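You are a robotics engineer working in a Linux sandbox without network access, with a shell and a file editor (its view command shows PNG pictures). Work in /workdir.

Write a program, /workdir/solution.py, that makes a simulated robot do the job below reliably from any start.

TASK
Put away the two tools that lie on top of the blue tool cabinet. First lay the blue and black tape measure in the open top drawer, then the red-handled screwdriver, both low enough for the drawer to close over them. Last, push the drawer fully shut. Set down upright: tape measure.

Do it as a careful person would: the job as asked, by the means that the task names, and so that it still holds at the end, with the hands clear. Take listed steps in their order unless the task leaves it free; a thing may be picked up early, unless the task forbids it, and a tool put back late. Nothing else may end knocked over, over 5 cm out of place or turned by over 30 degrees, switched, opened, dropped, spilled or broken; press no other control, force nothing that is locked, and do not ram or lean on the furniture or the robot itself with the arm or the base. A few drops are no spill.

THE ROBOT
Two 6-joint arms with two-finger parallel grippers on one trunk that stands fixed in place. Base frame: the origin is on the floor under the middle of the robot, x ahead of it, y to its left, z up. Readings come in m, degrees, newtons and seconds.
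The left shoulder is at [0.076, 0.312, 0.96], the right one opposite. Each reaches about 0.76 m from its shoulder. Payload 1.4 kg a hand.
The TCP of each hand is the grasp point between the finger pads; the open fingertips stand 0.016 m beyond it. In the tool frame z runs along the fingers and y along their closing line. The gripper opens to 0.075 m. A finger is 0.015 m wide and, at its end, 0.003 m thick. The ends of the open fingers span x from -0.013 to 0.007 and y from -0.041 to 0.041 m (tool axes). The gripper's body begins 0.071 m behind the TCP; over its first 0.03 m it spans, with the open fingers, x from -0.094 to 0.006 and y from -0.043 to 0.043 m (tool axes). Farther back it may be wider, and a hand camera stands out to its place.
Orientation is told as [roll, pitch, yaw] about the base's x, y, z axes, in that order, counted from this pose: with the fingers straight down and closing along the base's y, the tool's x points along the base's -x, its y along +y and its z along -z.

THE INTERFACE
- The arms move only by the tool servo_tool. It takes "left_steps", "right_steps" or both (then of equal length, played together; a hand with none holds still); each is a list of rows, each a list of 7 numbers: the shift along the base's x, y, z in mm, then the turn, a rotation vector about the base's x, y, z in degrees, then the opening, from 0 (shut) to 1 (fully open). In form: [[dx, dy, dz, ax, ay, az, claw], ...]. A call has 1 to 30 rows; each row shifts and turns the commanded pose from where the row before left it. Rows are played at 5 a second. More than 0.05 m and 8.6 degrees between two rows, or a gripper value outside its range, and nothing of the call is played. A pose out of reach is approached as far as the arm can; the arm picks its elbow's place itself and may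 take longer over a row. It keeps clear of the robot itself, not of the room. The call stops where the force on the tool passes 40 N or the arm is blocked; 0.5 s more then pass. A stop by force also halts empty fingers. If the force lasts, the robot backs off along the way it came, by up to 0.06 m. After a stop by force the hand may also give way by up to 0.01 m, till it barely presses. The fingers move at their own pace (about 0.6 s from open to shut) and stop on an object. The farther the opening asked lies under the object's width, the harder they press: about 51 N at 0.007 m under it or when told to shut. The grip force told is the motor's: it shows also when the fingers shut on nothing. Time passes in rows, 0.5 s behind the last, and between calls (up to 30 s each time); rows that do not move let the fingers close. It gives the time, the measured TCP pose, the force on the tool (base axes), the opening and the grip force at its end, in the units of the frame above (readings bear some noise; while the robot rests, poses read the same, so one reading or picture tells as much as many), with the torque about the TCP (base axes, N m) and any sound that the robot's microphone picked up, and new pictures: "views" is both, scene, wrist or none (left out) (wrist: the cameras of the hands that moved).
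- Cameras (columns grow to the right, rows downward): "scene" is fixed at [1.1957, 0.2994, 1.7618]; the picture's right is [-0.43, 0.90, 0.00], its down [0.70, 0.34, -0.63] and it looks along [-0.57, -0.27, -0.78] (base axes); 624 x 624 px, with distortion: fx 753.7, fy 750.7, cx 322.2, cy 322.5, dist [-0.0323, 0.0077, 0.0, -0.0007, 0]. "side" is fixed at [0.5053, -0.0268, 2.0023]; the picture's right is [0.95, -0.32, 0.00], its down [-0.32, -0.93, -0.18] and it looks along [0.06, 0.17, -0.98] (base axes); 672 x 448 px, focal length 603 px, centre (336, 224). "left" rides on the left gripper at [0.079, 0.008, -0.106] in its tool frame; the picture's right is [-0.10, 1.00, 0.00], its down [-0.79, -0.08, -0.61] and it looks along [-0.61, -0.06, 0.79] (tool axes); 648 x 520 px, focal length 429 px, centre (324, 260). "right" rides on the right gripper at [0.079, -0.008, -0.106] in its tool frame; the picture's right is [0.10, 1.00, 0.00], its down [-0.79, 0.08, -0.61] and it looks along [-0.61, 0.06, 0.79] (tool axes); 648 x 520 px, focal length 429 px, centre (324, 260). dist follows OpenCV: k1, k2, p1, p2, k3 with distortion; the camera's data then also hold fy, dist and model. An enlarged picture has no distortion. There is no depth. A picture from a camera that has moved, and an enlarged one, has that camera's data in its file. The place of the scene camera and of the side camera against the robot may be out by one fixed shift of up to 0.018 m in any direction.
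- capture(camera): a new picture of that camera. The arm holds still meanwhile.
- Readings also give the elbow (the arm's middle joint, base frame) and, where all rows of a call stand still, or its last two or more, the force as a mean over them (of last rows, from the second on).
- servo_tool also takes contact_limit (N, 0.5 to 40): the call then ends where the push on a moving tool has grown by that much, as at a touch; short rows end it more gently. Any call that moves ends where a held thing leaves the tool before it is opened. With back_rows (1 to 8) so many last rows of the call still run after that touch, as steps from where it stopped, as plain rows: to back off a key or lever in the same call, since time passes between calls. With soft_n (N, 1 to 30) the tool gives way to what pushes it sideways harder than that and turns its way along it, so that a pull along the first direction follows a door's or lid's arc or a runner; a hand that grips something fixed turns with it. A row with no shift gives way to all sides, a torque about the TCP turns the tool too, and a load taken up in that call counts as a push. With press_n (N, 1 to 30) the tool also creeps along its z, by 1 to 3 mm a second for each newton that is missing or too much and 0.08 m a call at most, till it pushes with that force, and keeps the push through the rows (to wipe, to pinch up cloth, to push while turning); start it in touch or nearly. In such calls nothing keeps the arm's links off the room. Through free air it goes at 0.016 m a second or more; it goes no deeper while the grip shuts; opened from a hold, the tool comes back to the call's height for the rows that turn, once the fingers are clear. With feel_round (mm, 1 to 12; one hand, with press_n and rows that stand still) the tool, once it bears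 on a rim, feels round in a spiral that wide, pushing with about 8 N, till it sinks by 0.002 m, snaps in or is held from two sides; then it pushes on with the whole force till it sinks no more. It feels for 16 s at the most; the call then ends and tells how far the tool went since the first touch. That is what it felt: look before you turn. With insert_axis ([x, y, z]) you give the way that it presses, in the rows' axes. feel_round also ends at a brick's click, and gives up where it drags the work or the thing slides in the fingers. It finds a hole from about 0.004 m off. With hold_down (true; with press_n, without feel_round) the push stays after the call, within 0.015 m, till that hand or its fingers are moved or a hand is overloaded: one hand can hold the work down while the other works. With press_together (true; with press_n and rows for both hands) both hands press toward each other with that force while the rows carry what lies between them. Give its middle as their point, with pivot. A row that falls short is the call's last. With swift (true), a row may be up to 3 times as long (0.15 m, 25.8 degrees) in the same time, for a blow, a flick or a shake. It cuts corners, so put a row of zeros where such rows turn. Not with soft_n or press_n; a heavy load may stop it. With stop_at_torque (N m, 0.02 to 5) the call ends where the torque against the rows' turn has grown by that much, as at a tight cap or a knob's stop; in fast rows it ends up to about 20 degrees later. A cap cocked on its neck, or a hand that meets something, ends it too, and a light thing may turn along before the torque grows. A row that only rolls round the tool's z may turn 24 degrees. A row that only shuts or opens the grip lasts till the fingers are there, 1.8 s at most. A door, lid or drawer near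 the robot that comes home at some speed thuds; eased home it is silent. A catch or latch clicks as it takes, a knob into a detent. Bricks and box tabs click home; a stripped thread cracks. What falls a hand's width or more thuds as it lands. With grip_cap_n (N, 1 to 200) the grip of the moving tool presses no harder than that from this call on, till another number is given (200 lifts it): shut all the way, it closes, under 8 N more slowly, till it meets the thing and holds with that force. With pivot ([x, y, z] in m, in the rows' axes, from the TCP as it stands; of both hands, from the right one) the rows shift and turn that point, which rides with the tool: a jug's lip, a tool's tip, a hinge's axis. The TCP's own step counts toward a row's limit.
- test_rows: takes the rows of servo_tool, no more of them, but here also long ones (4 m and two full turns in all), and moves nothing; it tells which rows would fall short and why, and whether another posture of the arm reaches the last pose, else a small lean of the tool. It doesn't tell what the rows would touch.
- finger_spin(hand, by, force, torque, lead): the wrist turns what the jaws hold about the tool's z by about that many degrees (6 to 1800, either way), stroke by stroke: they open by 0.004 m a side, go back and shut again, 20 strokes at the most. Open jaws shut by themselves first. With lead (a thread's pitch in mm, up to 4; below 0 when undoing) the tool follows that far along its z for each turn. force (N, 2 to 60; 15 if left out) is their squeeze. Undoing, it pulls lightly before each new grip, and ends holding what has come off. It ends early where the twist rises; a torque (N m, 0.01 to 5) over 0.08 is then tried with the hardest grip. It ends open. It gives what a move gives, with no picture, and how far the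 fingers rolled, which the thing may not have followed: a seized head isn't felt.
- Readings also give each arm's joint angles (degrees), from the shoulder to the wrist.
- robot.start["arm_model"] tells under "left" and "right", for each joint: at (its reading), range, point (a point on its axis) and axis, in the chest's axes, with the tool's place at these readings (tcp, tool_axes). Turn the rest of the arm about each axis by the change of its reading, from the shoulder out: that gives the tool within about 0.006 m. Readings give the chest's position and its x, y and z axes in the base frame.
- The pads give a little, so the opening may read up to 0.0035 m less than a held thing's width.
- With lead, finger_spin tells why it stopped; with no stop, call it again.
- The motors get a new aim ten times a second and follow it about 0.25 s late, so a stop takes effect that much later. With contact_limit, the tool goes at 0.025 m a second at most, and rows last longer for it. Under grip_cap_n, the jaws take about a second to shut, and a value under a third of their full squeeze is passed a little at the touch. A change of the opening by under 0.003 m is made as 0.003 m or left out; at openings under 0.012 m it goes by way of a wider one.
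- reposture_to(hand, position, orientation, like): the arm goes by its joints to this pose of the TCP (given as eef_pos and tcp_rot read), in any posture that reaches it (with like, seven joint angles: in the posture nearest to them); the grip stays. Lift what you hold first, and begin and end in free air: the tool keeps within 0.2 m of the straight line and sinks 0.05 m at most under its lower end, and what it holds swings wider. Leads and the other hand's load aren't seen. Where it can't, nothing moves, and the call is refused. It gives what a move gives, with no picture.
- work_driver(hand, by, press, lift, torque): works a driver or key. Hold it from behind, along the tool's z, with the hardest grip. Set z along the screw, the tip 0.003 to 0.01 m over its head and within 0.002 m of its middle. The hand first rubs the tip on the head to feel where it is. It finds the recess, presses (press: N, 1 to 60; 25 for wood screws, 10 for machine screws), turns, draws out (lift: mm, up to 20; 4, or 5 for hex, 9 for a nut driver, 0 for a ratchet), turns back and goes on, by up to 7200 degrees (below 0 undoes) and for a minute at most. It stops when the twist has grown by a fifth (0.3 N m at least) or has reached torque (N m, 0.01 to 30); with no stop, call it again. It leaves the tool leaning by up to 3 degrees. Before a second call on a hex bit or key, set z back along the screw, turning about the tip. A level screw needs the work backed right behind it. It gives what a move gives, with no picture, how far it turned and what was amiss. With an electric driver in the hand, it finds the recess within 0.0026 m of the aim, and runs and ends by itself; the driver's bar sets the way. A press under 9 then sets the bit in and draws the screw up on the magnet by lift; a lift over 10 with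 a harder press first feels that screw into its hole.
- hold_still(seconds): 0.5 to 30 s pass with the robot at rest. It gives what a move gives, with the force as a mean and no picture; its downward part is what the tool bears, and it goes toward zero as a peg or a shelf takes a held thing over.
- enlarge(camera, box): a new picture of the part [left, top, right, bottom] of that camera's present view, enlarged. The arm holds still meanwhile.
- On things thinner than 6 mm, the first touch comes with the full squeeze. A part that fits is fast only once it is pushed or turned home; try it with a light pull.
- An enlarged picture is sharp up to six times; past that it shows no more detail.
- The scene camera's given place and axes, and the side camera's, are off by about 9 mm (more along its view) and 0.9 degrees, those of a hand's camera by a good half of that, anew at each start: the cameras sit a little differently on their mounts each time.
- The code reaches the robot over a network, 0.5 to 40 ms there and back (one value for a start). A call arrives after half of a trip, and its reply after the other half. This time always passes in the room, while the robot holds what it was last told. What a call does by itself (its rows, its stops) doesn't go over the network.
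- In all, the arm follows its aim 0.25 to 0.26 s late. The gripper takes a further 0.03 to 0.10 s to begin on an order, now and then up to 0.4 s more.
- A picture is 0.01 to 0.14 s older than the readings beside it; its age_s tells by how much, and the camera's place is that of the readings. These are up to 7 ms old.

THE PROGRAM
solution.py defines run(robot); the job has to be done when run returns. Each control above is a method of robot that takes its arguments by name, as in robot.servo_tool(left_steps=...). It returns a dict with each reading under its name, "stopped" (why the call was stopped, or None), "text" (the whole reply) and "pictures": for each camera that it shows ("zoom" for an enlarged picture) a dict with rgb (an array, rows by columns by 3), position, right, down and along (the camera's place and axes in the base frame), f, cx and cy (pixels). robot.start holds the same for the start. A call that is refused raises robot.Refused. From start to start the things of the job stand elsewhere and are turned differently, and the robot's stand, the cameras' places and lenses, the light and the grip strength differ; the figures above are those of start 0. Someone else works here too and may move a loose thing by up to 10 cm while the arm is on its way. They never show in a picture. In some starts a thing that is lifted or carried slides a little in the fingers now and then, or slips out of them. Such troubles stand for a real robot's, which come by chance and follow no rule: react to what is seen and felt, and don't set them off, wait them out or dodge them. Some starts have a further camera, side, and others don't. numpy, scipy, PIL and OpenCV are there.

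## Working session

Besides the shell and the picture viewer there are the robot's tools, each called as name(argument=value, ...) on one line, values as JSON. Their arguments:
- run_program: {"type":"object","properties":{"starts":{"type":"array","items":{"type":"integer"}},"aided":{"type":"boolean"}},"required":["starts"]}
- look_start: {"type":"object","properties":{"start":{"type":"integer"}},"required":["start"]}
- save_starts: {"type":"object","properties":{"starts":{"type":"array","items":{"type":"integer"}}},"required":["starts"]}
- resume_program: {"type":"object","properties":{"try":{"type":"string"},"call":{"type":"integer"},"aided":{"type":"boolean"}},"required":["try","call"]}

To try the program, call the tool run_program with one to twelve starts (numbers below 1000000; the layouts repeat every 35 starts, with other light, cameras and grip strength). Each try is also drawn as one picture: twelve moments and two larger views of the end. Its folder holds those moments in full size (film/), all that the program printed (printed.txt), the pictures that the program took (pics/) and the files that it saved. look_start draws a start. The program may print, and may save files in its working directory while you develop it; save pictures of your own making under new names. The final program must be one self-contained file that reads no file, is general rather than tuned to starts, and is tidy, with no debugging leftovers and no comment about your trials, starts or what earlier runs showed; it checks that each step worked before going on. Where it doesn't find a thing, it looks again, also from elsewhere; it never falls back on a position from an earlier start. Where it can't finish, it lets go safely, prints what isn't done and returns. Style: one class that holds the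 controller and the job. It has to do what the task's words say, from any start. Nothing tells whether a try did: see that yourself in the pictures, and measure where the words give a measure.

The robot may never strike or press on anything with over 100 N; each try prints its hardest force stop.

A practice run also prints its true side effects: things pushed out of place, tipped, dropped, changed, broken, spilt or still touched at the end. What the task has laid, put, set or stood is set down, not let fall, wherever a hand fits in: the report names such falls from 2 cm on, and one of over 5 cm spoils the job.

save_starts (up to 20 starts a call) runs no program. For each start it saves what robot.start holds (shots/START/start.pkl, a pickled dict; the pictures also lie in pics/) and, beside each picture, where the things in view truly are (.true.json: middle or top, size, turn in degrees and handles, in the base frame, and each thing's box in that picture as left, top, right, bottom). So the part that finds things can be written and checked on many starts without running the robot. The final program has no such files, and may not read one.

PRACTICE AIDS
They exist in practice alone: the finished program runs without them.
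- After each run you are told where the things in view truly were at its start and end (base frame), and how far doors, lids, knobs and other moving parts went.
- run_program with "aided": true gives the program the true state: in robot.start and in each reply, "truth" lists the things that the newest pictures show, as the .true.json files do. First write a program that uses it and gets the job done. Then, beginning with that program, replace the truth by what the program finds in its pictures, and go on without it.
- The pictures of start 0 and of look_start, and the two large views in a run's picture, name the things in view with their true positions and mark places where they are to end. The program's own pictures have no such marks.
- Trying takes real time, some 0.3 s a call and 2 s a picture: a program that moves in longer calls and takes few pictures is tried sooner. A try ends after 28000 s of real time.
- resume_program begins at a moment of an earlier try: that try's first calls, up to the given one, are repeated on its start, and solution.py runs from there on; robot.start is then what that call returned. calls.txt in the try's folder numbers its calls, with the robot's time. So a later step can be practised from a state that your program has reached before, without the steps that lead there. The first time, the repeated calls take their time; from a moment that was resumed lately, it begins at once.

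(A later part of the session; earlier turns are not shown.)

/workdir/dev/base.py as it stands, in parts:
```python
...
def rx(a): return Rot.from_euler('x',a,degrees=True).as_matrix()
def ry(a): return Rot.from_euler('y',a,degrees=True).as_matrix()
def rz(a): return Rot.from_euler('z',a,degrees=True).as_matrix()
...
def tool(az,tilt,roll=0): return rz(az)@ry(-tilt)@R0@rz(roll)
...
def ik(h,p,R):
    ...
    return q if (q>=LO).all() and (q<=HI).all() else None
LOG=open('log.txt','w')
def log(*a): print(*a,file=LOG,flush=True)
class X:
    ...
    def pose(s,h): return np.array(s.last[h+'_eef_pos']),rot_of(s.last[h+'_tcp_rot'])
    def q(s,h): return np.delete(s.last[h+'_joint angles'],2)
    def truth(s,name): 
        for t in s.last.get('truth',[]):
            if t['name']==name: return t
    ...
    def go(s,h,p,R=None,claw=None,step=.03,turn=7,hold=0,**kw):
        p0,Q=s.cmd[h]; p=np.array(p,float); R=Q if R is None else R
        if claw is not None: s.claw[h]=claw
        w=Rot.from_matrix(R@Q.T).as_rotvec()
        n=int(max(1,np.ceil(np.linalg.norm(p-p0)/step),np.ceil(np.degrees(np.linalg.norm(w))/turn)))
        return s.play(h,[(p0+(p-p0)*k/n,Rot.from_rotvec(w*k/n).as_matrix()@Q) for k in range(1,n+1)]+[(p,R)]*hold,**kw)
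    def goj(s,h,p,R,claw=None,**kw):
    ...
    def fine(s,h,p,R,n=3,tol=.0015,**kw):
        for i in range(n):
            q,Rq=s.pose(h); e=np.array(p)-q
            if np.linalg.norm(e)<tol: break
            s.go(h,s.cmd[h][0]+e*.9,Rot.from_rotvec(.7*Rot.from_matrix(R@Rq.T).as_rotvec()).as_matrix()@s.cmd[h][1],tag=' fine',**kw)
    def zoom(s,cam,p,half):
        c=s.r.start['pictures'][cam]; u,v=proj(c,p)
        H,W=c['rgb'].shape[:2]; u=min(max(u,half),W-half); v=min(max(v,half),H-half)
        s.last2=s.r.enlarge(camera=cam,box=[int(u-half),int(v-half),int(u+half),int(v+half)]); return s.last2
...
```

View /workdir/view/a.png

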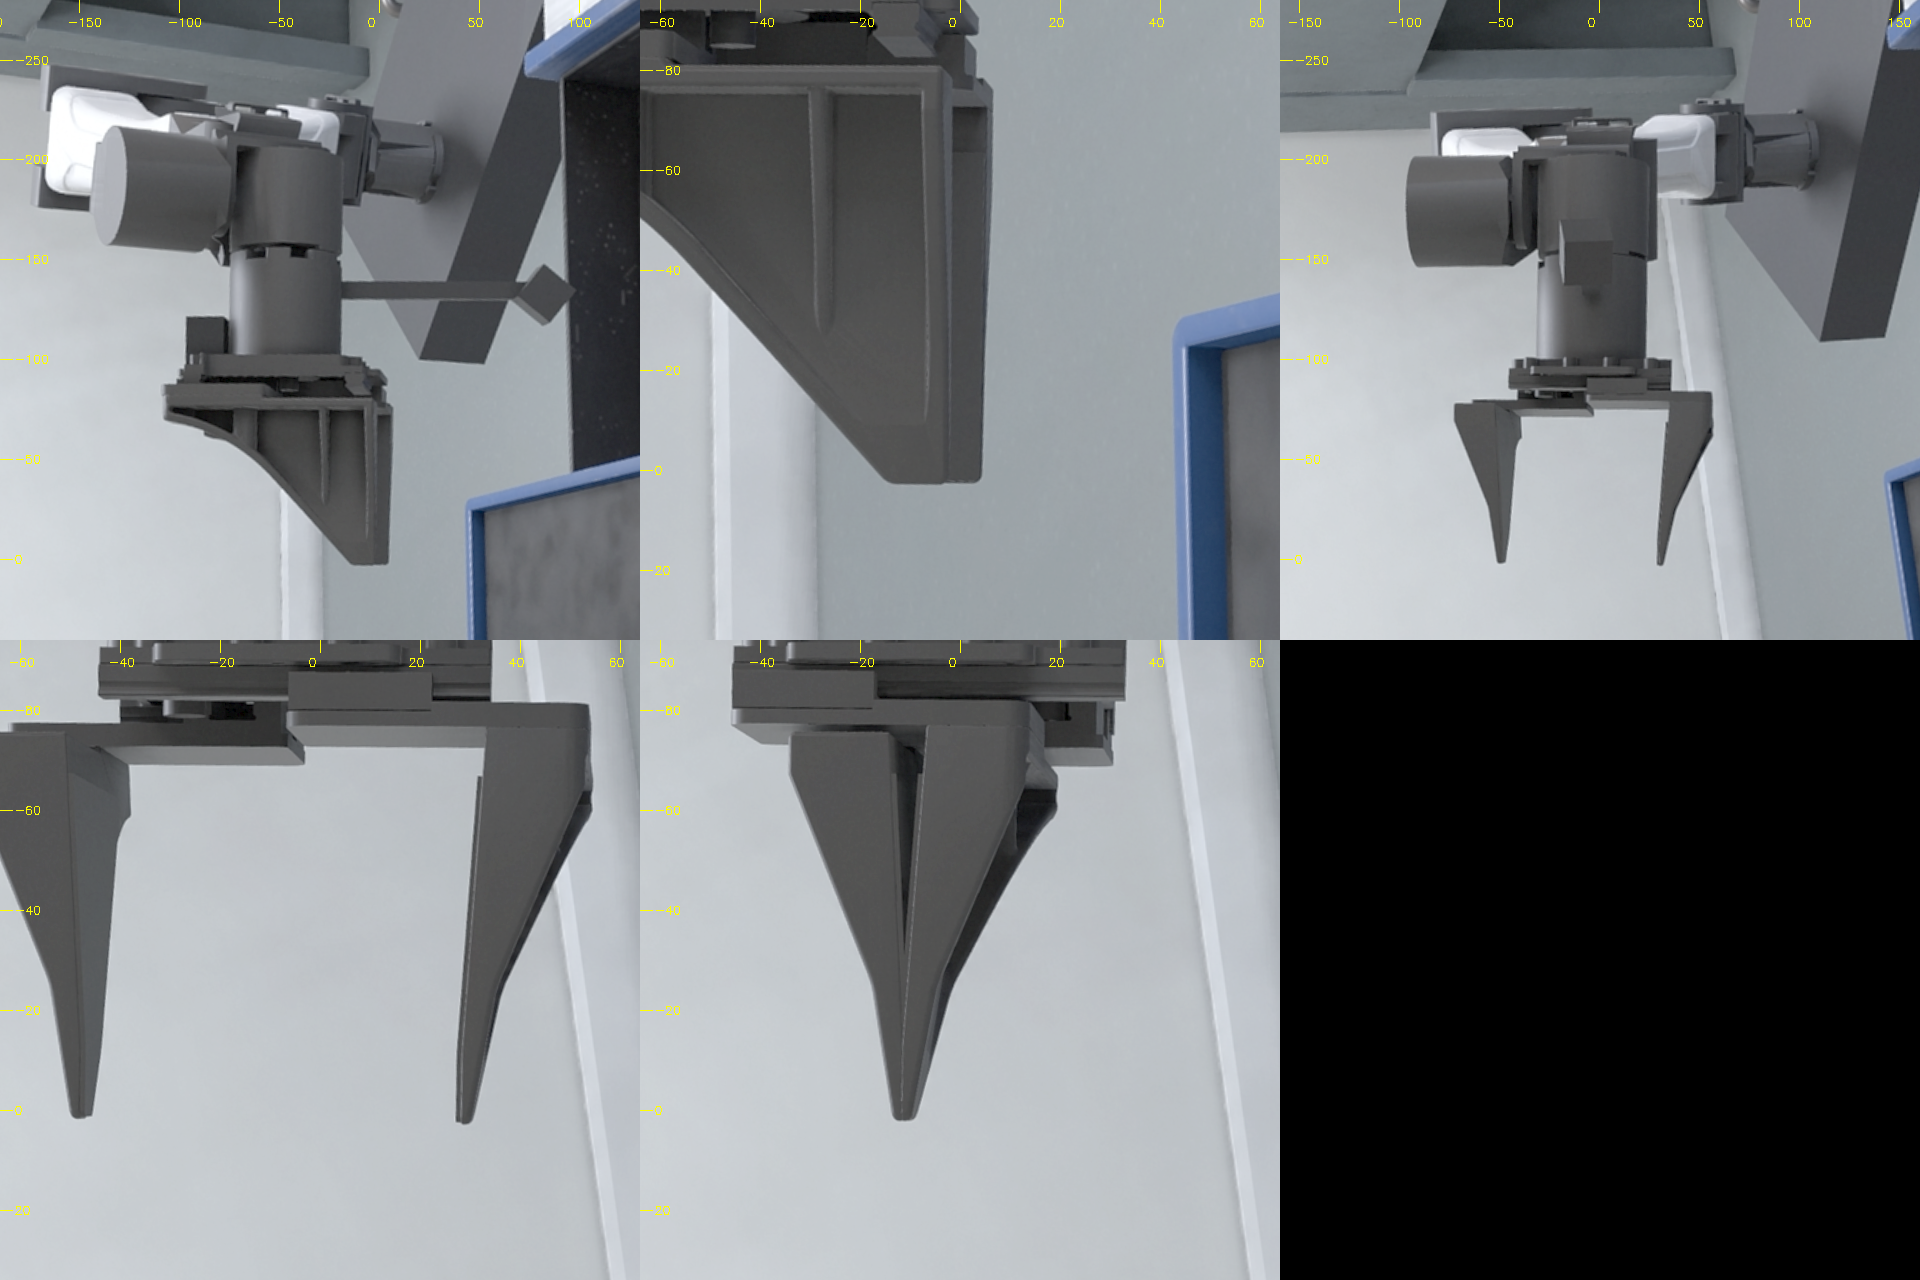

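```bash
cd /workdir
cat > dev/e3.py <<'E'
def run(robot):
    x=X(robot); h='left'; x.last=robot.start
    d=x.truth('top tool cabinet drawer inside'); C=np.array([*d['top'][:2],0]); A=rz(d['yaw'])
    out={'C':C,'yaw':d['yaw'],'truth':robot.start['truth'],'z':[],'h':[]}
    for p,half in(((-.33,.1,.93),55),((.33,.1,.93),55),((-.3,-.22,.9),55),((.3,-.22,.9),55)):
        out['z'].append(x.zoom('scene',C+A@p,half)['pictures']['zoom'])
    for n in('tape measure','cross screwdriver'):
        out['z'].append(x.zoom('scene',x.truth(n)['centre'] if x.truth(n) else [t for t in out['truth'] if t['name']==n][0]['centre'],55)['pictures']['zoom'])
    p,R=x.pose(h); x.go(h,[p[0],p[1],1.03],tag='up')
    for p,R in(([.40,.25,1.12],tool(-8,20)),([.36,.15,1.03],tool(-29,5)),([.42,.15,1.05],tool(-29,20)),([.45,.15,.97],tool(-29,20)),([.5,.3,1.1],tool(0,30)),([.62,.28,1.12],tool(-5,55))):
        r=x.goj(h,p,R,views='wrist',tag='look'); out['h'].append((r['pictures'][h],x.pose(h),x.q(h)))
    pickle.dump(out,open('o.pkl','wb'))
E
cat dev/base.py dev/e3.py > solution.py
```

```text
(no output)
```

run_program(starts=[12], aided=true)

```text
start 12: the program crashed; ended at 2 s after 7 calls; force stops 0; side effects: none; picture: runs/004_start12/film.png
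truly, at the start (base frame, m): tape measure middle [0.798, 0.334, 0.993], turned -39.0 degrees; top tool cabinet drawer inside top [0.672, 0.036, 0.852], turned -45.0 degrees; cross screwdriver middle [0.899, 0.205, 0.975], turned 7.0 degrees; top tool cabinet drawer middle [0.609, -0.027, 0.872], slid to 0.3 (shut 0.0, open 0.375); pencil middle [0.454, 0.032, 0.856], turned -45.0 degrees; hex key middle [0.623, 0.232, 0.855], turned -40.0 degrees; ruler middle [0.59, 0.058, 0.854], turned -29.0 degrees
truly, at the end (base frame, m): tape measure middle [0.798, 0.334, 0.993], turned -39.0 degrees; top tool cabinet drawer inside top [0.672, 0.036, 0.852], turned -45.0 degrees; cross screwdriver middle [0.899, 0.205, 0.975], turned 7.0 degrees; top tool cabinet drawer middle [0.609, -0.027, 0.872], slid to 0.3 (shut 0.0, open 0.375); pencil middle [0.454, 0.032, 0.856], turned -45.0 degrees; hex key middle [0.623, 0.232, 0.855], turned -40.0 degrees; ruler middle [0.59, 0.058, 0.854], turned -29.0 degrees
truly, parts that move: top tool cabinet drawer slides from 0 (shut) to 375 (open) mm: 300 at the start, 300 to 300 on the way, 300 at the end
Traceback (most recent call last):
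  File "solution.py", line 101, in run
    r=x.goj(h,p,R,views='wrist',tag='look'); out['h'].append((r['pictures'][h],x.pose(h),x.q(h)))
  File "solution.py", line 68, in goj
    b=ik(h,np.array(p,float),R); assert b is not None,('no ik',p)
                                        ^^^^^^^^^^^^^
AssertionError: ('no ik', [0.4, 0.25, 1.12])
```

```bash
cd /workdir; d=$(ls -d runs/* | tail -1); cat $d/log.txt; python3 - <<E
import pickle,numpy as np,cv2
o=pickle.load(open('$d/o.pkl','rb'))
z=[cv2.resize((255*(c['rgb'][:,:,::-1]/255.)**.7).astype(np.uint8),(520,520),interpolation=cv2.INTER_AREA) for c in o['z']]
cv2.imwrite('view/a.png',np.vstack([np.hstack(z[:3]),np.hstack(z[3:])]))
z=[c[0]['rgb'][:,:,::-1] for c in o['h']]
cv2.imwrite('view/b.png',cv2.resize(np.vstack([np.hstack(z[:3]),np.hstack(z[3:])]),None,fx=.8,fy=.8,interpolation=cv2.INTER_AREA))
E
```

```text
up l t 1.8 cmd [0.306 0.298 1.03 ] err [-0.5  0.3 -0.9] [0. 0. 0.] F [-3.6, 0.3, -3.5] gap 0.0749 0.0 q [ 0.  4. 89. 87. 90. -0.] Traceback (most recent call last):
  File "<stdin>", line 2, in <module>
FileNotFoundError: [Errno 2] No such file or directory: 'runs/004_start12/o.pkl'
```

View /workdir/view/a.png

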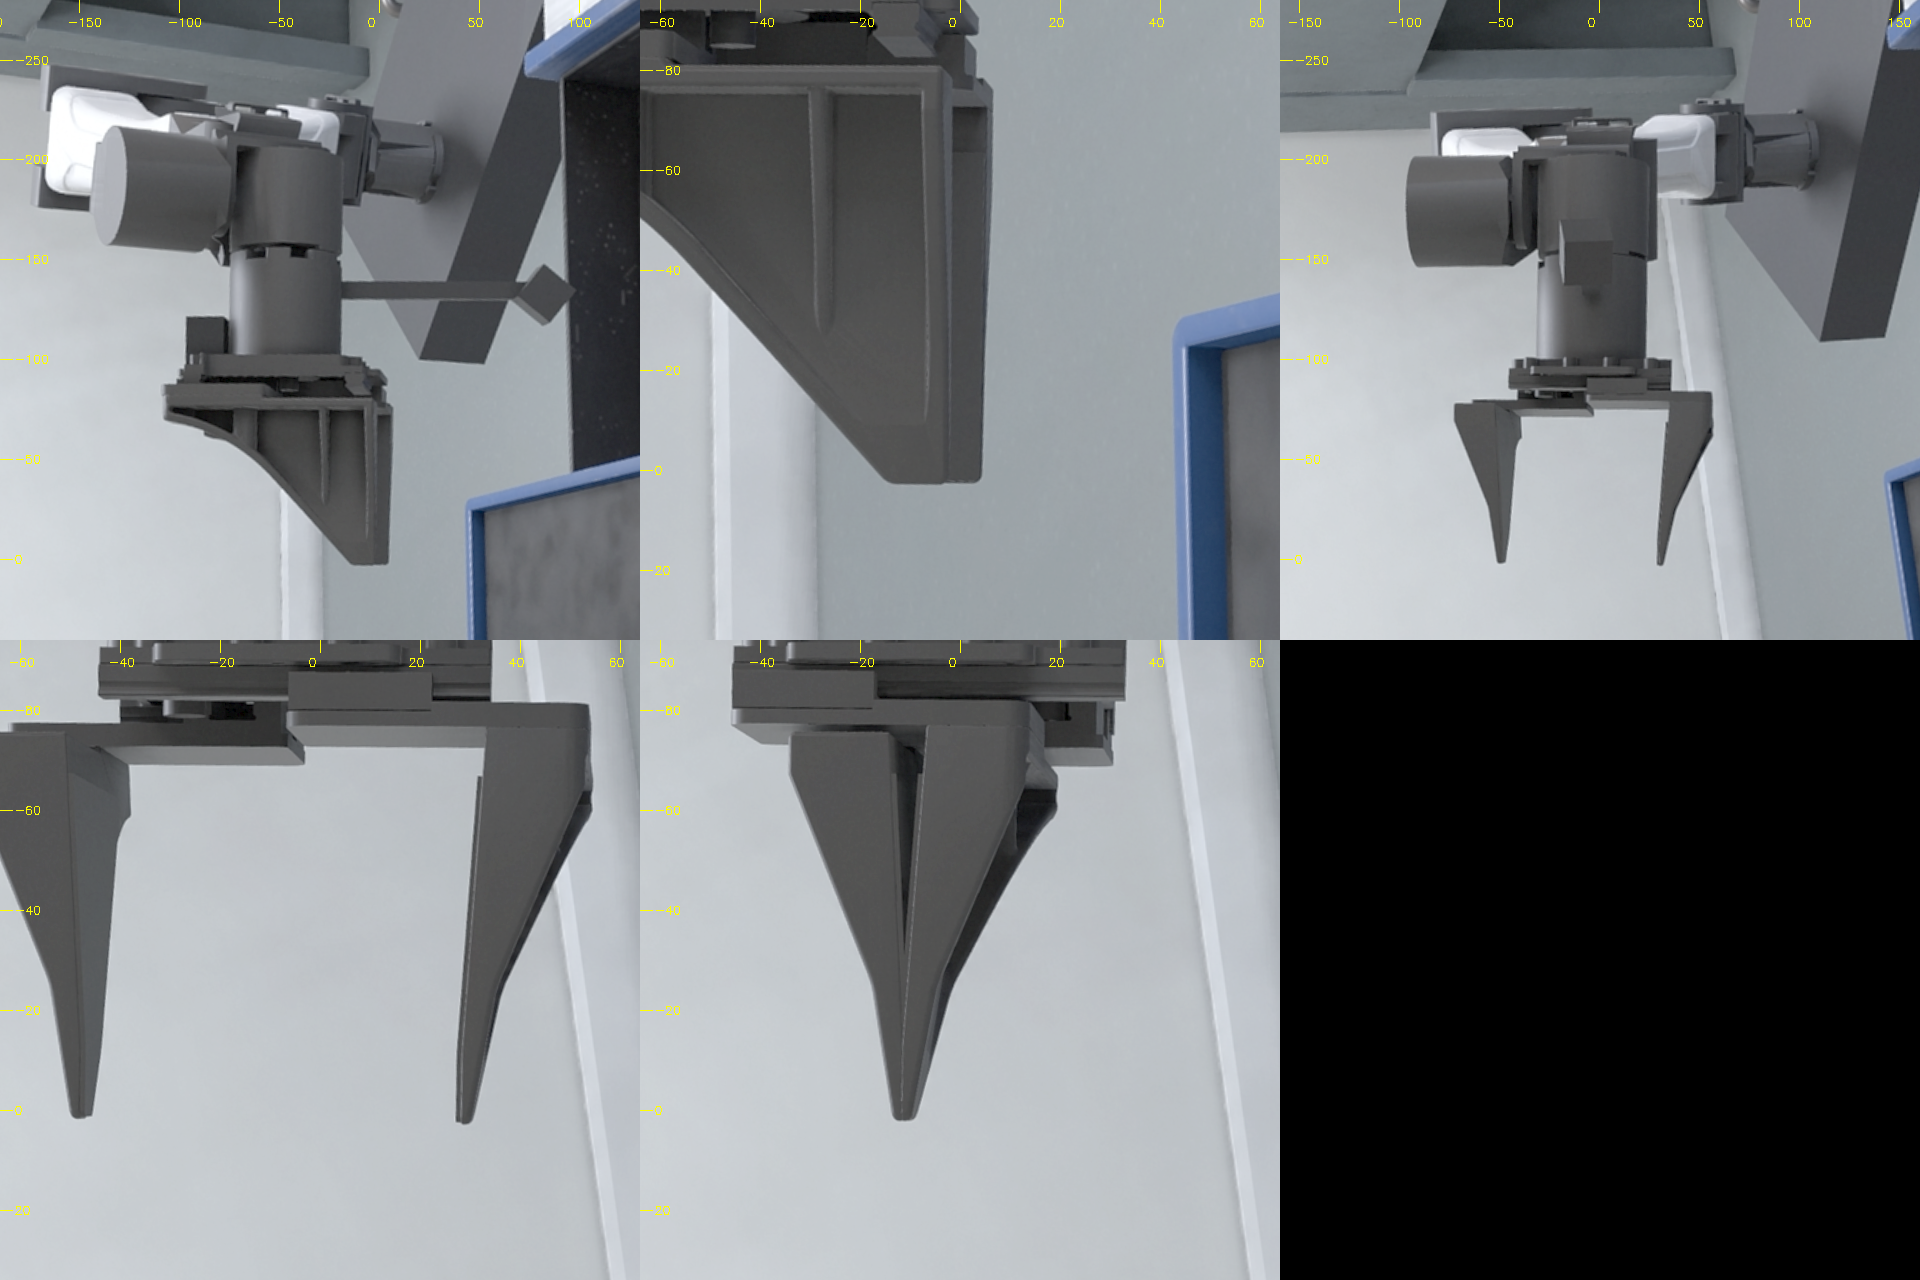

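View /workdir/view/b.png

```text
The path /workdir/view/b.png does not exist. Please provide a valid path.
```

```bash
cd /workdir; cat > dev/t.py <<'E'
exec(open('dev/base.py').read().replace("open('log.txt','w')","None"))
rs=np.arange(.2,.79,.05); print('     ',' '.join(f'{r:8.2f}' for r in rs))
for z in(.87,.92,.98,1.02,1.06,1.1,1.15,1.2,1.3):
    row=[]
    for r in rs:
        t=[t for t in range(-40,140,2) if ik('left',np.array([.06+r,.3,z]),tool(0,t)) is not None]
        row.append(f'{t[0]:4d}:{t[-1]:<3d}' if t else '    -   ')
    print(f'{z:5.2f}',' '.join(row))
E
python3 dev/t.py
sed -i 's/(\[.40,.25,1.12\],tool(-8,20))/([.40,.25,1.10],tool(-8,25))/; s/(\[.5,.3,1.1\],tool(0,30))/([.5,.3,1.08],tool(0,33))/' dev/e3.py; cat dev/base.py dev/e3.py > solution.py
```

```text
          0.20     0.25     0.30     0.35     0.40     0.45     0.50     0.55     0.60     0.65     0.70     0.75
 0.87  -40:54   -38:58   -28:66   -20:78   -12:80    -2:84     8:88    20:94    32:100   42:106   56:130   72:114
 0.92  -34:66   -28:70   -20:74   -14:86    -6:88     2:90    12:94    24:98    34:104   46:110   58:136   74:120
 0.98  -16:74   -12:84    -8:86    -4:96     4:96    10:98    20:102   30:104   40:110   52:116   64:128   80:124
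 1.02   -4:80    -2:94     0:96     4:104   10:102   16:104   26:106   36:110   46:114   56:120   68:132   84:126
 1.06    8:86     8:104   10:104   12:110   16:110   22:110   32:112   40:114   50:118   60:124   72:138   88:128
 1.10   20:94    18:112   18:116   20:116   24:114   30:114   38:116   46:118   56:122   66:128   78:138   94:128
 1.15   32:106   30:124   28:128   30:124   34:122   38:122   46:122   54:126   64:130   72:136   84:138  106:124
 1.20   42:138   40:138   38:134   40:130   44:130   50:128   56:130   64:132   72:136   80:138   94:138     -   
 1.30   62:138   60:138   60:138   62:138   66:138   70:138   76:138   82:138   90:138  100:138  126:128     -   
```

run_program(starts=[12], aided=true)

```text
start 12: the program ran to its end; ended at 12 s after 13 calls; force stops 0; side effects: none; picture: runs/005_start12/film.png
truly, at the start (base frame, m): tape measure middle [0.798, 0.334, 0.993], turned -39.0 degrees; top tool cabinet drawer inside top [0.672, 0.036, 0.852], turned -45.0 degrees; cross screwdriver middle [0.899, 0.205, 0.975], turned 7.0 degrees; top tool cabinet drawer middle [0.609, -0.027, 0.872], slid to 0.3 (shut 0.0, open 0.375); pencil middle [0.454, 0.032, 0.856], turned -45.0 degrees; hex key middle [0.623, 0.232, 0.855], turned -40.0 degrees; ruler middle [0.59, 0.058, 0.854], turned -29.0 degrees
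truly, at the end (base frame, m): tape measure middle [0.798, 0.334, 0.993], turned -39.0 degrees; top tool cabinet drawer inside top [0.672, 0.036, 0.852], turned -45.0 degrees; cross screwdriver middle [0.899, 0.205, 0.975], turned 7.0 degrees; top tool cabinet drawer middle [0.609, -0.027, 0.872], slid to 0.3 (shut 0.0, open 0.375); hex key middle [0.623, 0.232, 0.855], turned -40.0 degrees; pencil middle [0.454, 0.032, 0.856], turned -45.0 degrees; ruler middle [0.59, 0.058, 0.854], turned -29.0 degrees; second tool cabinet drawer middle [0.821, 0.185, 0.779], slid to 0.0 (shut 0.0, open 0.375)
truly, parts that move: top tool cabinet drawer slides from 0 (shut) to 375 (open) mm: 300 at the start, 300 to 300 on the way, 300 at the end; second tool cabinet drawer slides from 0 (shut) to 375 (open) mm: 0 at the start, 0 to 0 on the way, 0 at the end
```

```bash
cd /workdir; d=$(ls -d runs/* | tail -1); cat $d/log.txt; python3 - <<E
import pickle,numpy as np,cv2
o=pickle.load(open('$d/o.pkl','rb'))
z=[cv2.resize((255*(c['rgb'][:,:,::-1]/255.)**.7).astype(np.uint8),(460,460),interpolation=cv2.INTER_AREA) for c in o['z']]
cv2.imwrite('view/a.png',np.vstack([np.hstack(z[:3]),np.hstack(z[3:])]))
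z=[c[0]['rgb'][:,:,::-1] for c in o['h']]
cv2.imwrite('view/b.png',cv2.resize(np.vstack([np.hstack(z[:3]),np.hstack(z[3:])]),None,fx=.7,fy=.7,interpolation=cv2.INTER_AREA))
E
```

```text
up l t 1.8 cmd [0.306 0.298 1.03 ] err [-0.6 -0.1  0.3] [-0.  -0.1 -0.1] F [-4.9, 0.6, -4.1] gap 0.0749 0.0 q [ 0.  4. 88. 87. 90. -0.] 
look l t 3.6 cmd [0.4  0.25 1.1 ] err [-1.9  0.   0.3] [-0.   0.4 -0. ] F [-5.2, 1.6, -4.6] gap 0.0749 0.1 q [ 8.  8. 68. 79. 90.  0.] 
look l t 5.3 cmd [0.36 0.15 1.03] err [1.  2.7 1.9] [-0.2 -0.4  0.4] F [-0.6, 1.6, -0.9] gap 0.0749 0.0 q [26. 21. 67. 87. 90. -2.] 
look l t 6.8 cmd [0.42 0.15 1.05] err [-1.2 -0.7 -2.2] [0.5 0.7 0.2] F [5.3, -3.0, 3.1] gap 0.0749 0.0 q [23. 21. 64. 76. 88. -6.] 
look l t 8.5 cmd [0.45 0.15 0.97] err [-1.6  0.4  5.6] [ 0.  -0.6  0.3] F [2.5, -1.5, 2.2] gap 0.0749 0.1 q [21. 23. 78. 59. 88. -8.] 
look l t 10.5 cmd [0.5  0.3  1.08] err [ 2.  -2.7 -7.9] [ 0.2  0.9 -0.7] F [-2.8, -1.1, -4.8] gap 0.0749 0.1 q [ 0. 22. 60. 66. 90. -0.] 
look l t 12.3 cmd [0.62 0.28 1.12] err [-4.3  2.   0.1] [-0.   0.4  0.6] F [-12.1, 1.1, -8.4] gap 0.0749 0.0 q [ 1. 32. 46. 48. 87. -2.] 
```

View /workdir/view/a.png

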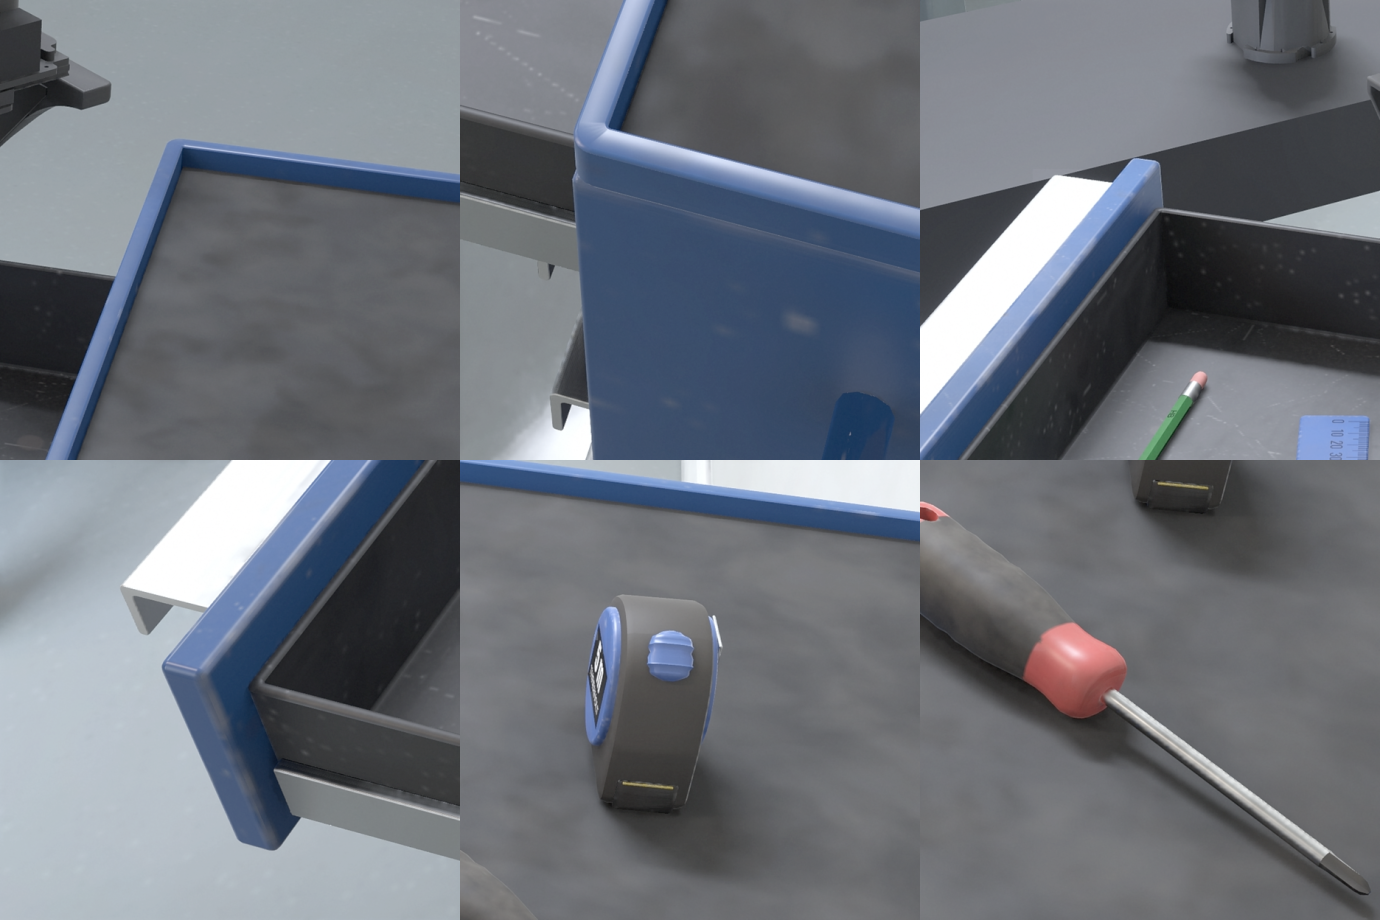

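View /workdir/view/b.png

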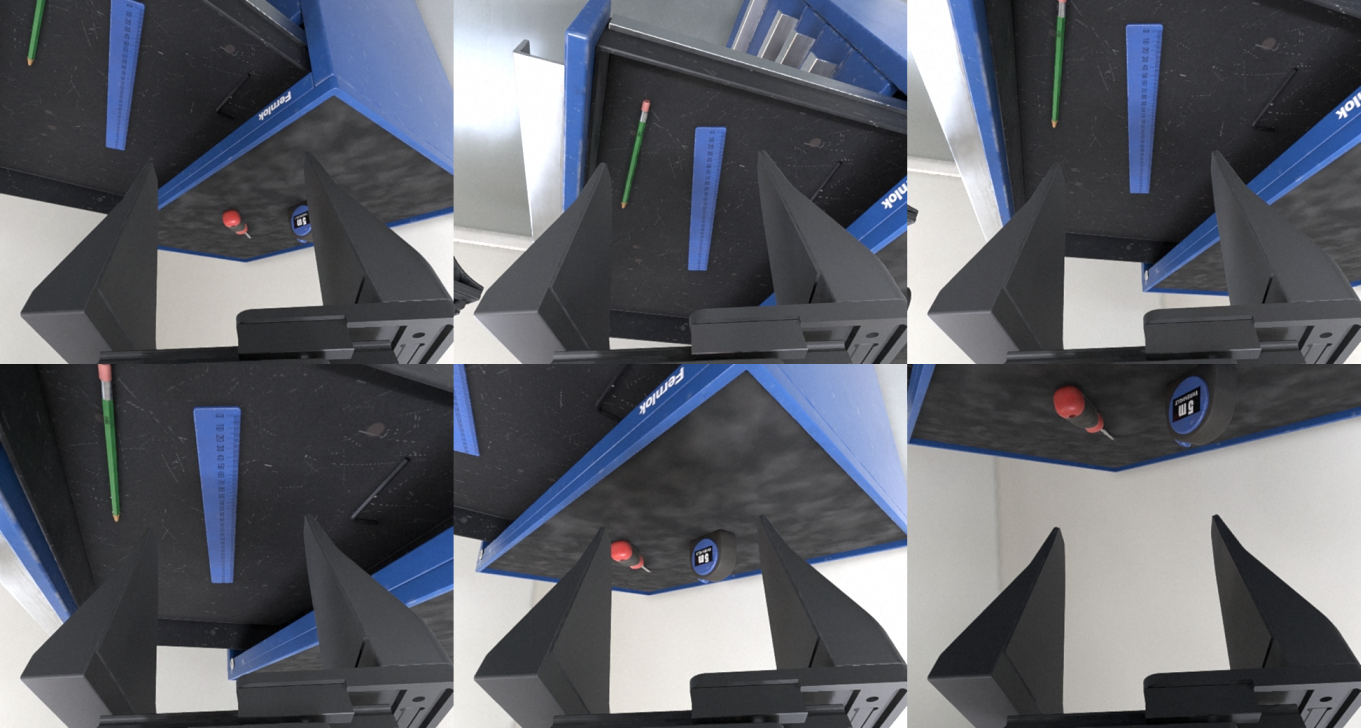

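```bash
cd /workdir
cat > dev/e4.py <<'E'
def tr(x,n,tag=''):
    t=x.truth(n); log('   ',tag,n,t and (t['centre'],'yaw',t['yaw'],'tilt',t['tilt'],t['foot_top_z'])); return t
def run(robot):
    x=X(robot); h='left'; TH=30
    t=tr(x,'ruler'); a=t['yaw']; u=rz(a)@[1,0,0]; g=np.array(t['centre'])-.125*u
    p,R=x.pose(h); x.go(h,[p[0],p[1],1.02],tag='up')
    R=tool(a,TH); tipoff=R@[.002,0,.016]
    x.goj(h,g-tipoff+[0,0,.15],R,tag='over',claw=.75)
    x.go(h,g-tipoff+[0,0,.03],R,tag='near'); x.fine(h,g-tipoff+[0,0,.03],R,n=2)
    x.go(h,x.cmd[h][0]-[0,0,.06],tag='touch',contact_limit=8,step=.004,views='wrist')
    p,Rm=x.pose(h); log('tip z',(p+Rm@[.002,0,.016]))
    x.go(h,x.cmd[h][0],claw=0,hold=4,tag='shut',views='wrist'); tr(x,'ruler')
    x.go(h,x.cmd[h][0]+[0,0,.03],step=.005,tag='lift',views='wrist'); tr(x,'ruler')
    x.go(h,x.cmd[h][0]+[0,0,.14],step=.02,tag='lift',views='both'); tr(x,'ruler')
    x.last=robot.hold_still(seconds=10); tr(x,'ruler')
    x.zoom('scene',x.pose(h)[0],50)
E
cat dev/base.py dev/e4.py > solution.py
```

```text
(no output)
```

run_program(starts=[12], aided=true)

```text
start 12: the program ran to its end; ended at 26 s after 11 calls; force stops 0; side effects: ruler is still touched; picture: runs/006_start12/film.png
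truly, at the start (base frame, m): tape measure middle [0.798, 0.334, 0.993], turned -39.0 degrees; top tool cabinet drawer inside top [0.672, 0.036, 0.852], turned -45.0 degrees; cross screwdriver middle [0.899, 0.205, 0.975], turned 7.0 degrees; top tool cabinet drawer middle [0.609, -0.027, 0.872], slid to 0.3 (shut 0.0, open 0.375); pencil middle [0.454, 0.032, 0.856], turned -45.0 degrees; hex key middle [0.623, 0.232, 0.855], turned -40.0 degrees; ruler middle [0.59, 0.058, 0.854], turned -29.0 degrees
truly, at the end (base frame, m): tape measure middle [0.798, 0.334, 0.993], turned -39.0 degrees; top tool cabinet drawer inside top [0.672, 0.036, 0.852], turned -45.0 degrees; cross screwdriver middle [0.899, 0.205, 0.975], turned 7.0 degrees; top tool cabinet drawer middle [0.609, -0.027, 0.872], slid to 0.3 (shut 0.0, open 0.375); ruler middle [0.586, 0.058, 1.022], turned -28.0 degrees; pencil middle [0.454, 0.032, 0.856], turned -45.0 degrees; hex key middle [0.623, 0.232, 0.855], turned -40.0 degrees; second tool cabinet drawer middle [0.821, 0.185, 0.779], slid to 0.0 (shut 0.0, open 0.375)
truly, parts that move: top tool cabinet drawer slides from 0 (shut) to 375 (open) mm: 300 at the start, 300 to 300 on the way, 300 at the end; second tool cabinet drawer slides from 0 (shut) to 375 (open) mm: 0 at the start, 0 to 0 on the way, 0 at the end; third tool cabinet drawer slides from 0 (shut) to 375 (open) mm: 0 at the start, 0 to 0 on the way, 0 at the end
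```

```bash
cd /workdir; d=$(ls -d runs/* | tail -1); cat $d/log.txt; ls $d/pics | grep png | tr '\n' ' '; cat > dev/sheet.py <<'E'
import sys,glob,cv2,numpy as np,os
# sheet.py run cols size names...
d=sys.argv[1]; d=sorted(glob.glob('runs/*'))[-1] if d=='-' else (glob.glob(f'runs/{d}*') or [d])[-1]
cols=int(sys.argv[2]); S=int(sys.argv[3]); ims=[]
for n in sys.argv[4:]:
    for f in sorted(glob.glob(f'{d}/pics/{n}*.png')) or sorted(glob.glob(f'{d}/{n}*.png')):
        im=cv2.imread(f); im=(255*(im/255.)**.8).astype(np.uint8); h,w=im.shape[:2]; k=S/max(h,w)
        im=cv2.resize(im,(int(w*k),int(h*k)),interpolation=cv2.INTER_AREA)
        c=np.zeros((S,S,3),np.uint8); c[:im.shape[0],:im.shape[1]]=im
        cv2.putText(c,os.path.basename(f)[:-4],(5,18),0,.55,(0,255,255),1); ims.append(c)
while len(ims)%cols: ims.append(ims[0]*0)
cv2.imwrite('view/a.png',np.vstack([np.hstack(ims[j:j+cols]) for j in range(0,len(ims),cols)]))
E
```

```text
     ruler ([0.59, 0.058, 0.854], 'yaw', -29.0, 'tilt', 0, [0.852, 0.855])
up l t 1.6 cmd [0.306 0.298 1.02 ] err [-0.3  0.2 -2. ] [0.  0.3 0. ] F [-4.4, -0.5, -4.6] gap 0.0749 0.0 q [ 0.  4. 91. 84. 90. -0.] 
over l t 3.7 cmd [0.475 0.122 1.019] err [-1.9  0.8  2.4] [0.3 0.3 0.7] F [0.4, 0.0, 0.7] gap 0.0559 0.0 q [23. 23. 70. 58. 87. -5.] 
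near l t 5.1 cmd [0.475 0.122 0.899] err [ 3.1 -2.5  7.6] [-0.1 -0.7  0.6] F [3.5, -1.4, 2.6] gap 0.0559 0.1 q [23. 24. 95. 30. 87. -5.] 
 fine l t 5.8 cmd [0.472 0.124 0.892] err [ 1.1 -2.3  5.6] [-0.2 -0.5  0.1] F [0.5, -0.9, 2.0] gap 0.0559 0.1 q [23. 24. 97. 30. 87. -6.] 
 fine l t 6.6 cmd [0.474 0.124 0.893] err [-0.4 -2.2  3.7] [-0.2 -0.4  0.1] F [-1.6, 0.1, 1.2] gap 0.0559 0.0 q [23. 24. 97. 30. 87. -6.] 
touch l t 9.4 cmd [0.474 0.124 0.833] err [ 0.8 -1.8 34.5] [-0.2 -0.6  0. ] F [0.1, 0.3, 0.0] gap 0.0559 0.1 q [ 23.  26. 100.  23.  87.  -6.] ['stopped in row 12 (left hand): the force on the tool changed by as much as was asked; the ']
tip z [0.48019406 0.11912948 0.85275456]
shut l t 11.2 cmd [0.475 0.122 0.868] err [-0.1  0.6 -0.2] [0.1 0.  0.2] F [-1.4, -1.1, -0.5] gap 0.0325 53.1 q [ 22.  26. 100.  23.  87.  -6.] 
     ruler ([0.589, 0.056, 0.854], 'yaw', -28.0, 'tilt', 0, [0.852, 0.855])
lift l t 13.2 cmd [0.475 0.122 0.898] err [ -4.9   2.5 -11.7] [0.9 2.  0.1] F [-0.5, -0.3, -3.6] gap 0.0325 52.9 q [22. 25. 97. 30. 87. -6.] 
     ruler ([0.583, 0.059, 0.866], 'yaw', -28.0, 'tilt', 2, [0.859, 0.873])
lift l t 15.3 cmd [0.475 0.122 1.038] err [-3.   1.8  2. ] [ 0.2  0.3 -0.1] F [-0.2, 0.1, 0.5] gap 0.0325 53.1 q [22. 23. 65. 62. 87. -6.] 
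     ruler ([0.586, 0.058, 1.025], 'yaw', -28.0, 'tilt', 0, [1.023, 1.027])
     ruler ([0.586, 0.058, 1.022], 'yaw', -28.0, 'tilt', 1, [1.017, 1.027])
000_left.png 000_right.png 000_scene.png 000_side.png 007_left.png 008_left.png 010_left.png 011_left.png 011_scene.png 014_zoom.png 
```

```bash
cd /workdir; python3 dev/sheet.py - 4 400 007_left 008_left 011_left 014_zoom
```

```text
(no output)
```

View /workdir/view/a.png

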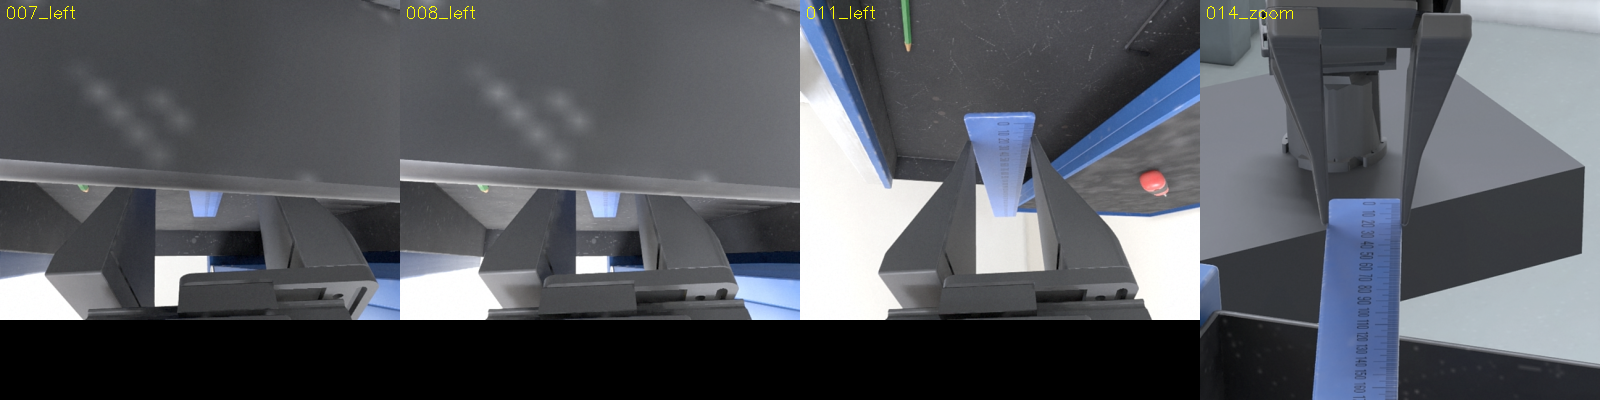

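```bash
cd /workdir
cat > dev/e5.py <<'E'
def tr(x,n,tag=''):
    t=x.truth(n); log('   ',tag,n,t and (t['centre'],'yaw',t['yaw'],'tilt',t['tilt'],t['foot_top_z'])); return t
def run(robot):
    x=X(robot); h='left'; TH=45
    t=tr(x,'ruler'); a=t['yaw']; u=rz(a)@[1,0,0]; g=np.array(t['centre'])-.13*u
    p,R=x.pose(h); x.go(h,[p[0],p[1],1.02],tag='up')
    R=tool(a,TH); tipoff=R@[.002,0,.016]
    x.goj(h,g-tipoff+[0,0,.15],R,tag='over',claw=.75)
    x.go(h,g-tipoff+[0,0,.03],R,tag='near'); x.fine(h,g-tipoff+[0,0,.03],R,n=1)
    x.go(h,x.cmd[h][0]-[0,0,.06],tag='touch',contact_limit=8,step=.004)
    p,Rm=x.pose(h); log('tip z',(p+Rm@[.002,0,.016]))
    x.go(h,x.cmd[h][0],claw=0,hold=4,tag='shut'); t=tr(x,'ruler')
    p,Rm=x.pose(h); Rr=Rm.T@rz(t['yaw']); cr=Rm.T@(np.array(t['centre'])-p); log('in hand',cr)
    def chk(tag):
        p,Rm=x.pose(h); A=Rm@Rr; log('    pred',(p+Rm@cr).round(3),'yaw',np.degrees(np.arctan2(A[1,0],A[0,0])).round(1),'incl',np.degrees(np.arcsin(-A[2,0])).round(1),'tiltn',np.degrees(np.arccos(A[2,2])).round(1)); tr(x,'ruler'); tr(x,'tape measure'); tr(x,'cross screwdriver')
    def at(tip,psi,al,lam,s):
        A=rz(psi)@ry(al)@rx(-s*(90-lam)); c=np.array(tip)-A@[.156,s*.017,0]; R=A@Rr.T
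        return c-R@cr,R
    x.go(h,x.cmd[h][0]+[0,0,.03],step=.005,tag='lift')
    x.go(h,x.cmd[h][0]+[0,0,.22],step=.02,tag='lift',views='scene'); chk('')
    x.goj(h,*at([.90,.27,1.08],-50,6,20,-1),tag='over',views='both'); chk('')
    x.go(h,*at([.90,.27,.985],-50,6,20,-1),tag='down',step=.015,views='scene'); chk('')
    x.go(h,*at([.90,.27,.94],-50,6,20,-1),tag='touch',step=.003,contact_limit=4,views='both'); chk('')
    for i in range(3):
        x.go(h,x.cmd[h][0]+[-.04,-.012,.001],tag='pull',step=.005,views='both'); chk('')
E
cat dev/base.py dev/e5.py > solution.py
```

```text
(no output)
```

run_program(starts=[12], aided=true)

```text
start 12: the program ran to its end; ended at 32 s after 14 calls; force stops 0; side effects: ruler tipped; ruler was pushed out of place; ruler is still touched; picture: runs/007_start12/film.png
truly, at the start (base frame, m): tape measure middle [0.798, 0.334, 0.993], turned -39.0 degrees; top tool cabinet drawer inside top [0.672, 0.036, 0.852], turned -45.0 degrees; cross screwdriver middle [0.899, 0.205, 0.975], turned 7.0 degrees; top tool cabinet drawer middle [0.609, -0.027, 0.872], slid to 0.3 (shut 0.0, open 0.375); pencil middle [0.454, 0.032, 0.856], turned -45.0 degrees; hex key middle [0.623, 0.232, 0.855], turned -40.0 degrees; ruler middle [0.59, 0.058, 0.854], turned -29.0 degrees
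truly, at the end (base frame, m): tape measure middle [0.741, 0.299, 0.993], turned -44.0 degrees; top tool cabinet drawer inside top [0.673, 0.036, 0.852], turned -45.0 degrees; cross screwdriver middle [0.899, 0.205, 0.975], turned 7.0 degrees; top tool cabinet drawer middle [0.609, -0.027, 0.872], slid to 0.2997 (shut 0.0, open 0.375); ruler middle [0.699, 0.371, 1.008], turned -43.0 degrees; hex key middle [0.623, 0.232, 0.855], turned -40.0 degrees; pencil middle [0.454, 0.032, 0.856], turned -45.0 degrees; second tool cabinet drawer middle [0.821, 0.185, 0.779], slid to 0.0 (shut 0.0, open 0.375)
truly, parts that move: top tool cabinet drawer slides from 0 (shut) to 375 (open) mm: 300 at the start, 299.7 to 300 on the way, 299.7 at the end; second tool cabinet drawer slides from 0 (shut) to 375 (open) mm: 0 at the start, 0 to 0 on the way, 0 at the end; third tool cabinet drawer slides from 0 (shut) to 375 (open) mm: 0 at the start, 0 to 0 on the way, 0 at the end
```

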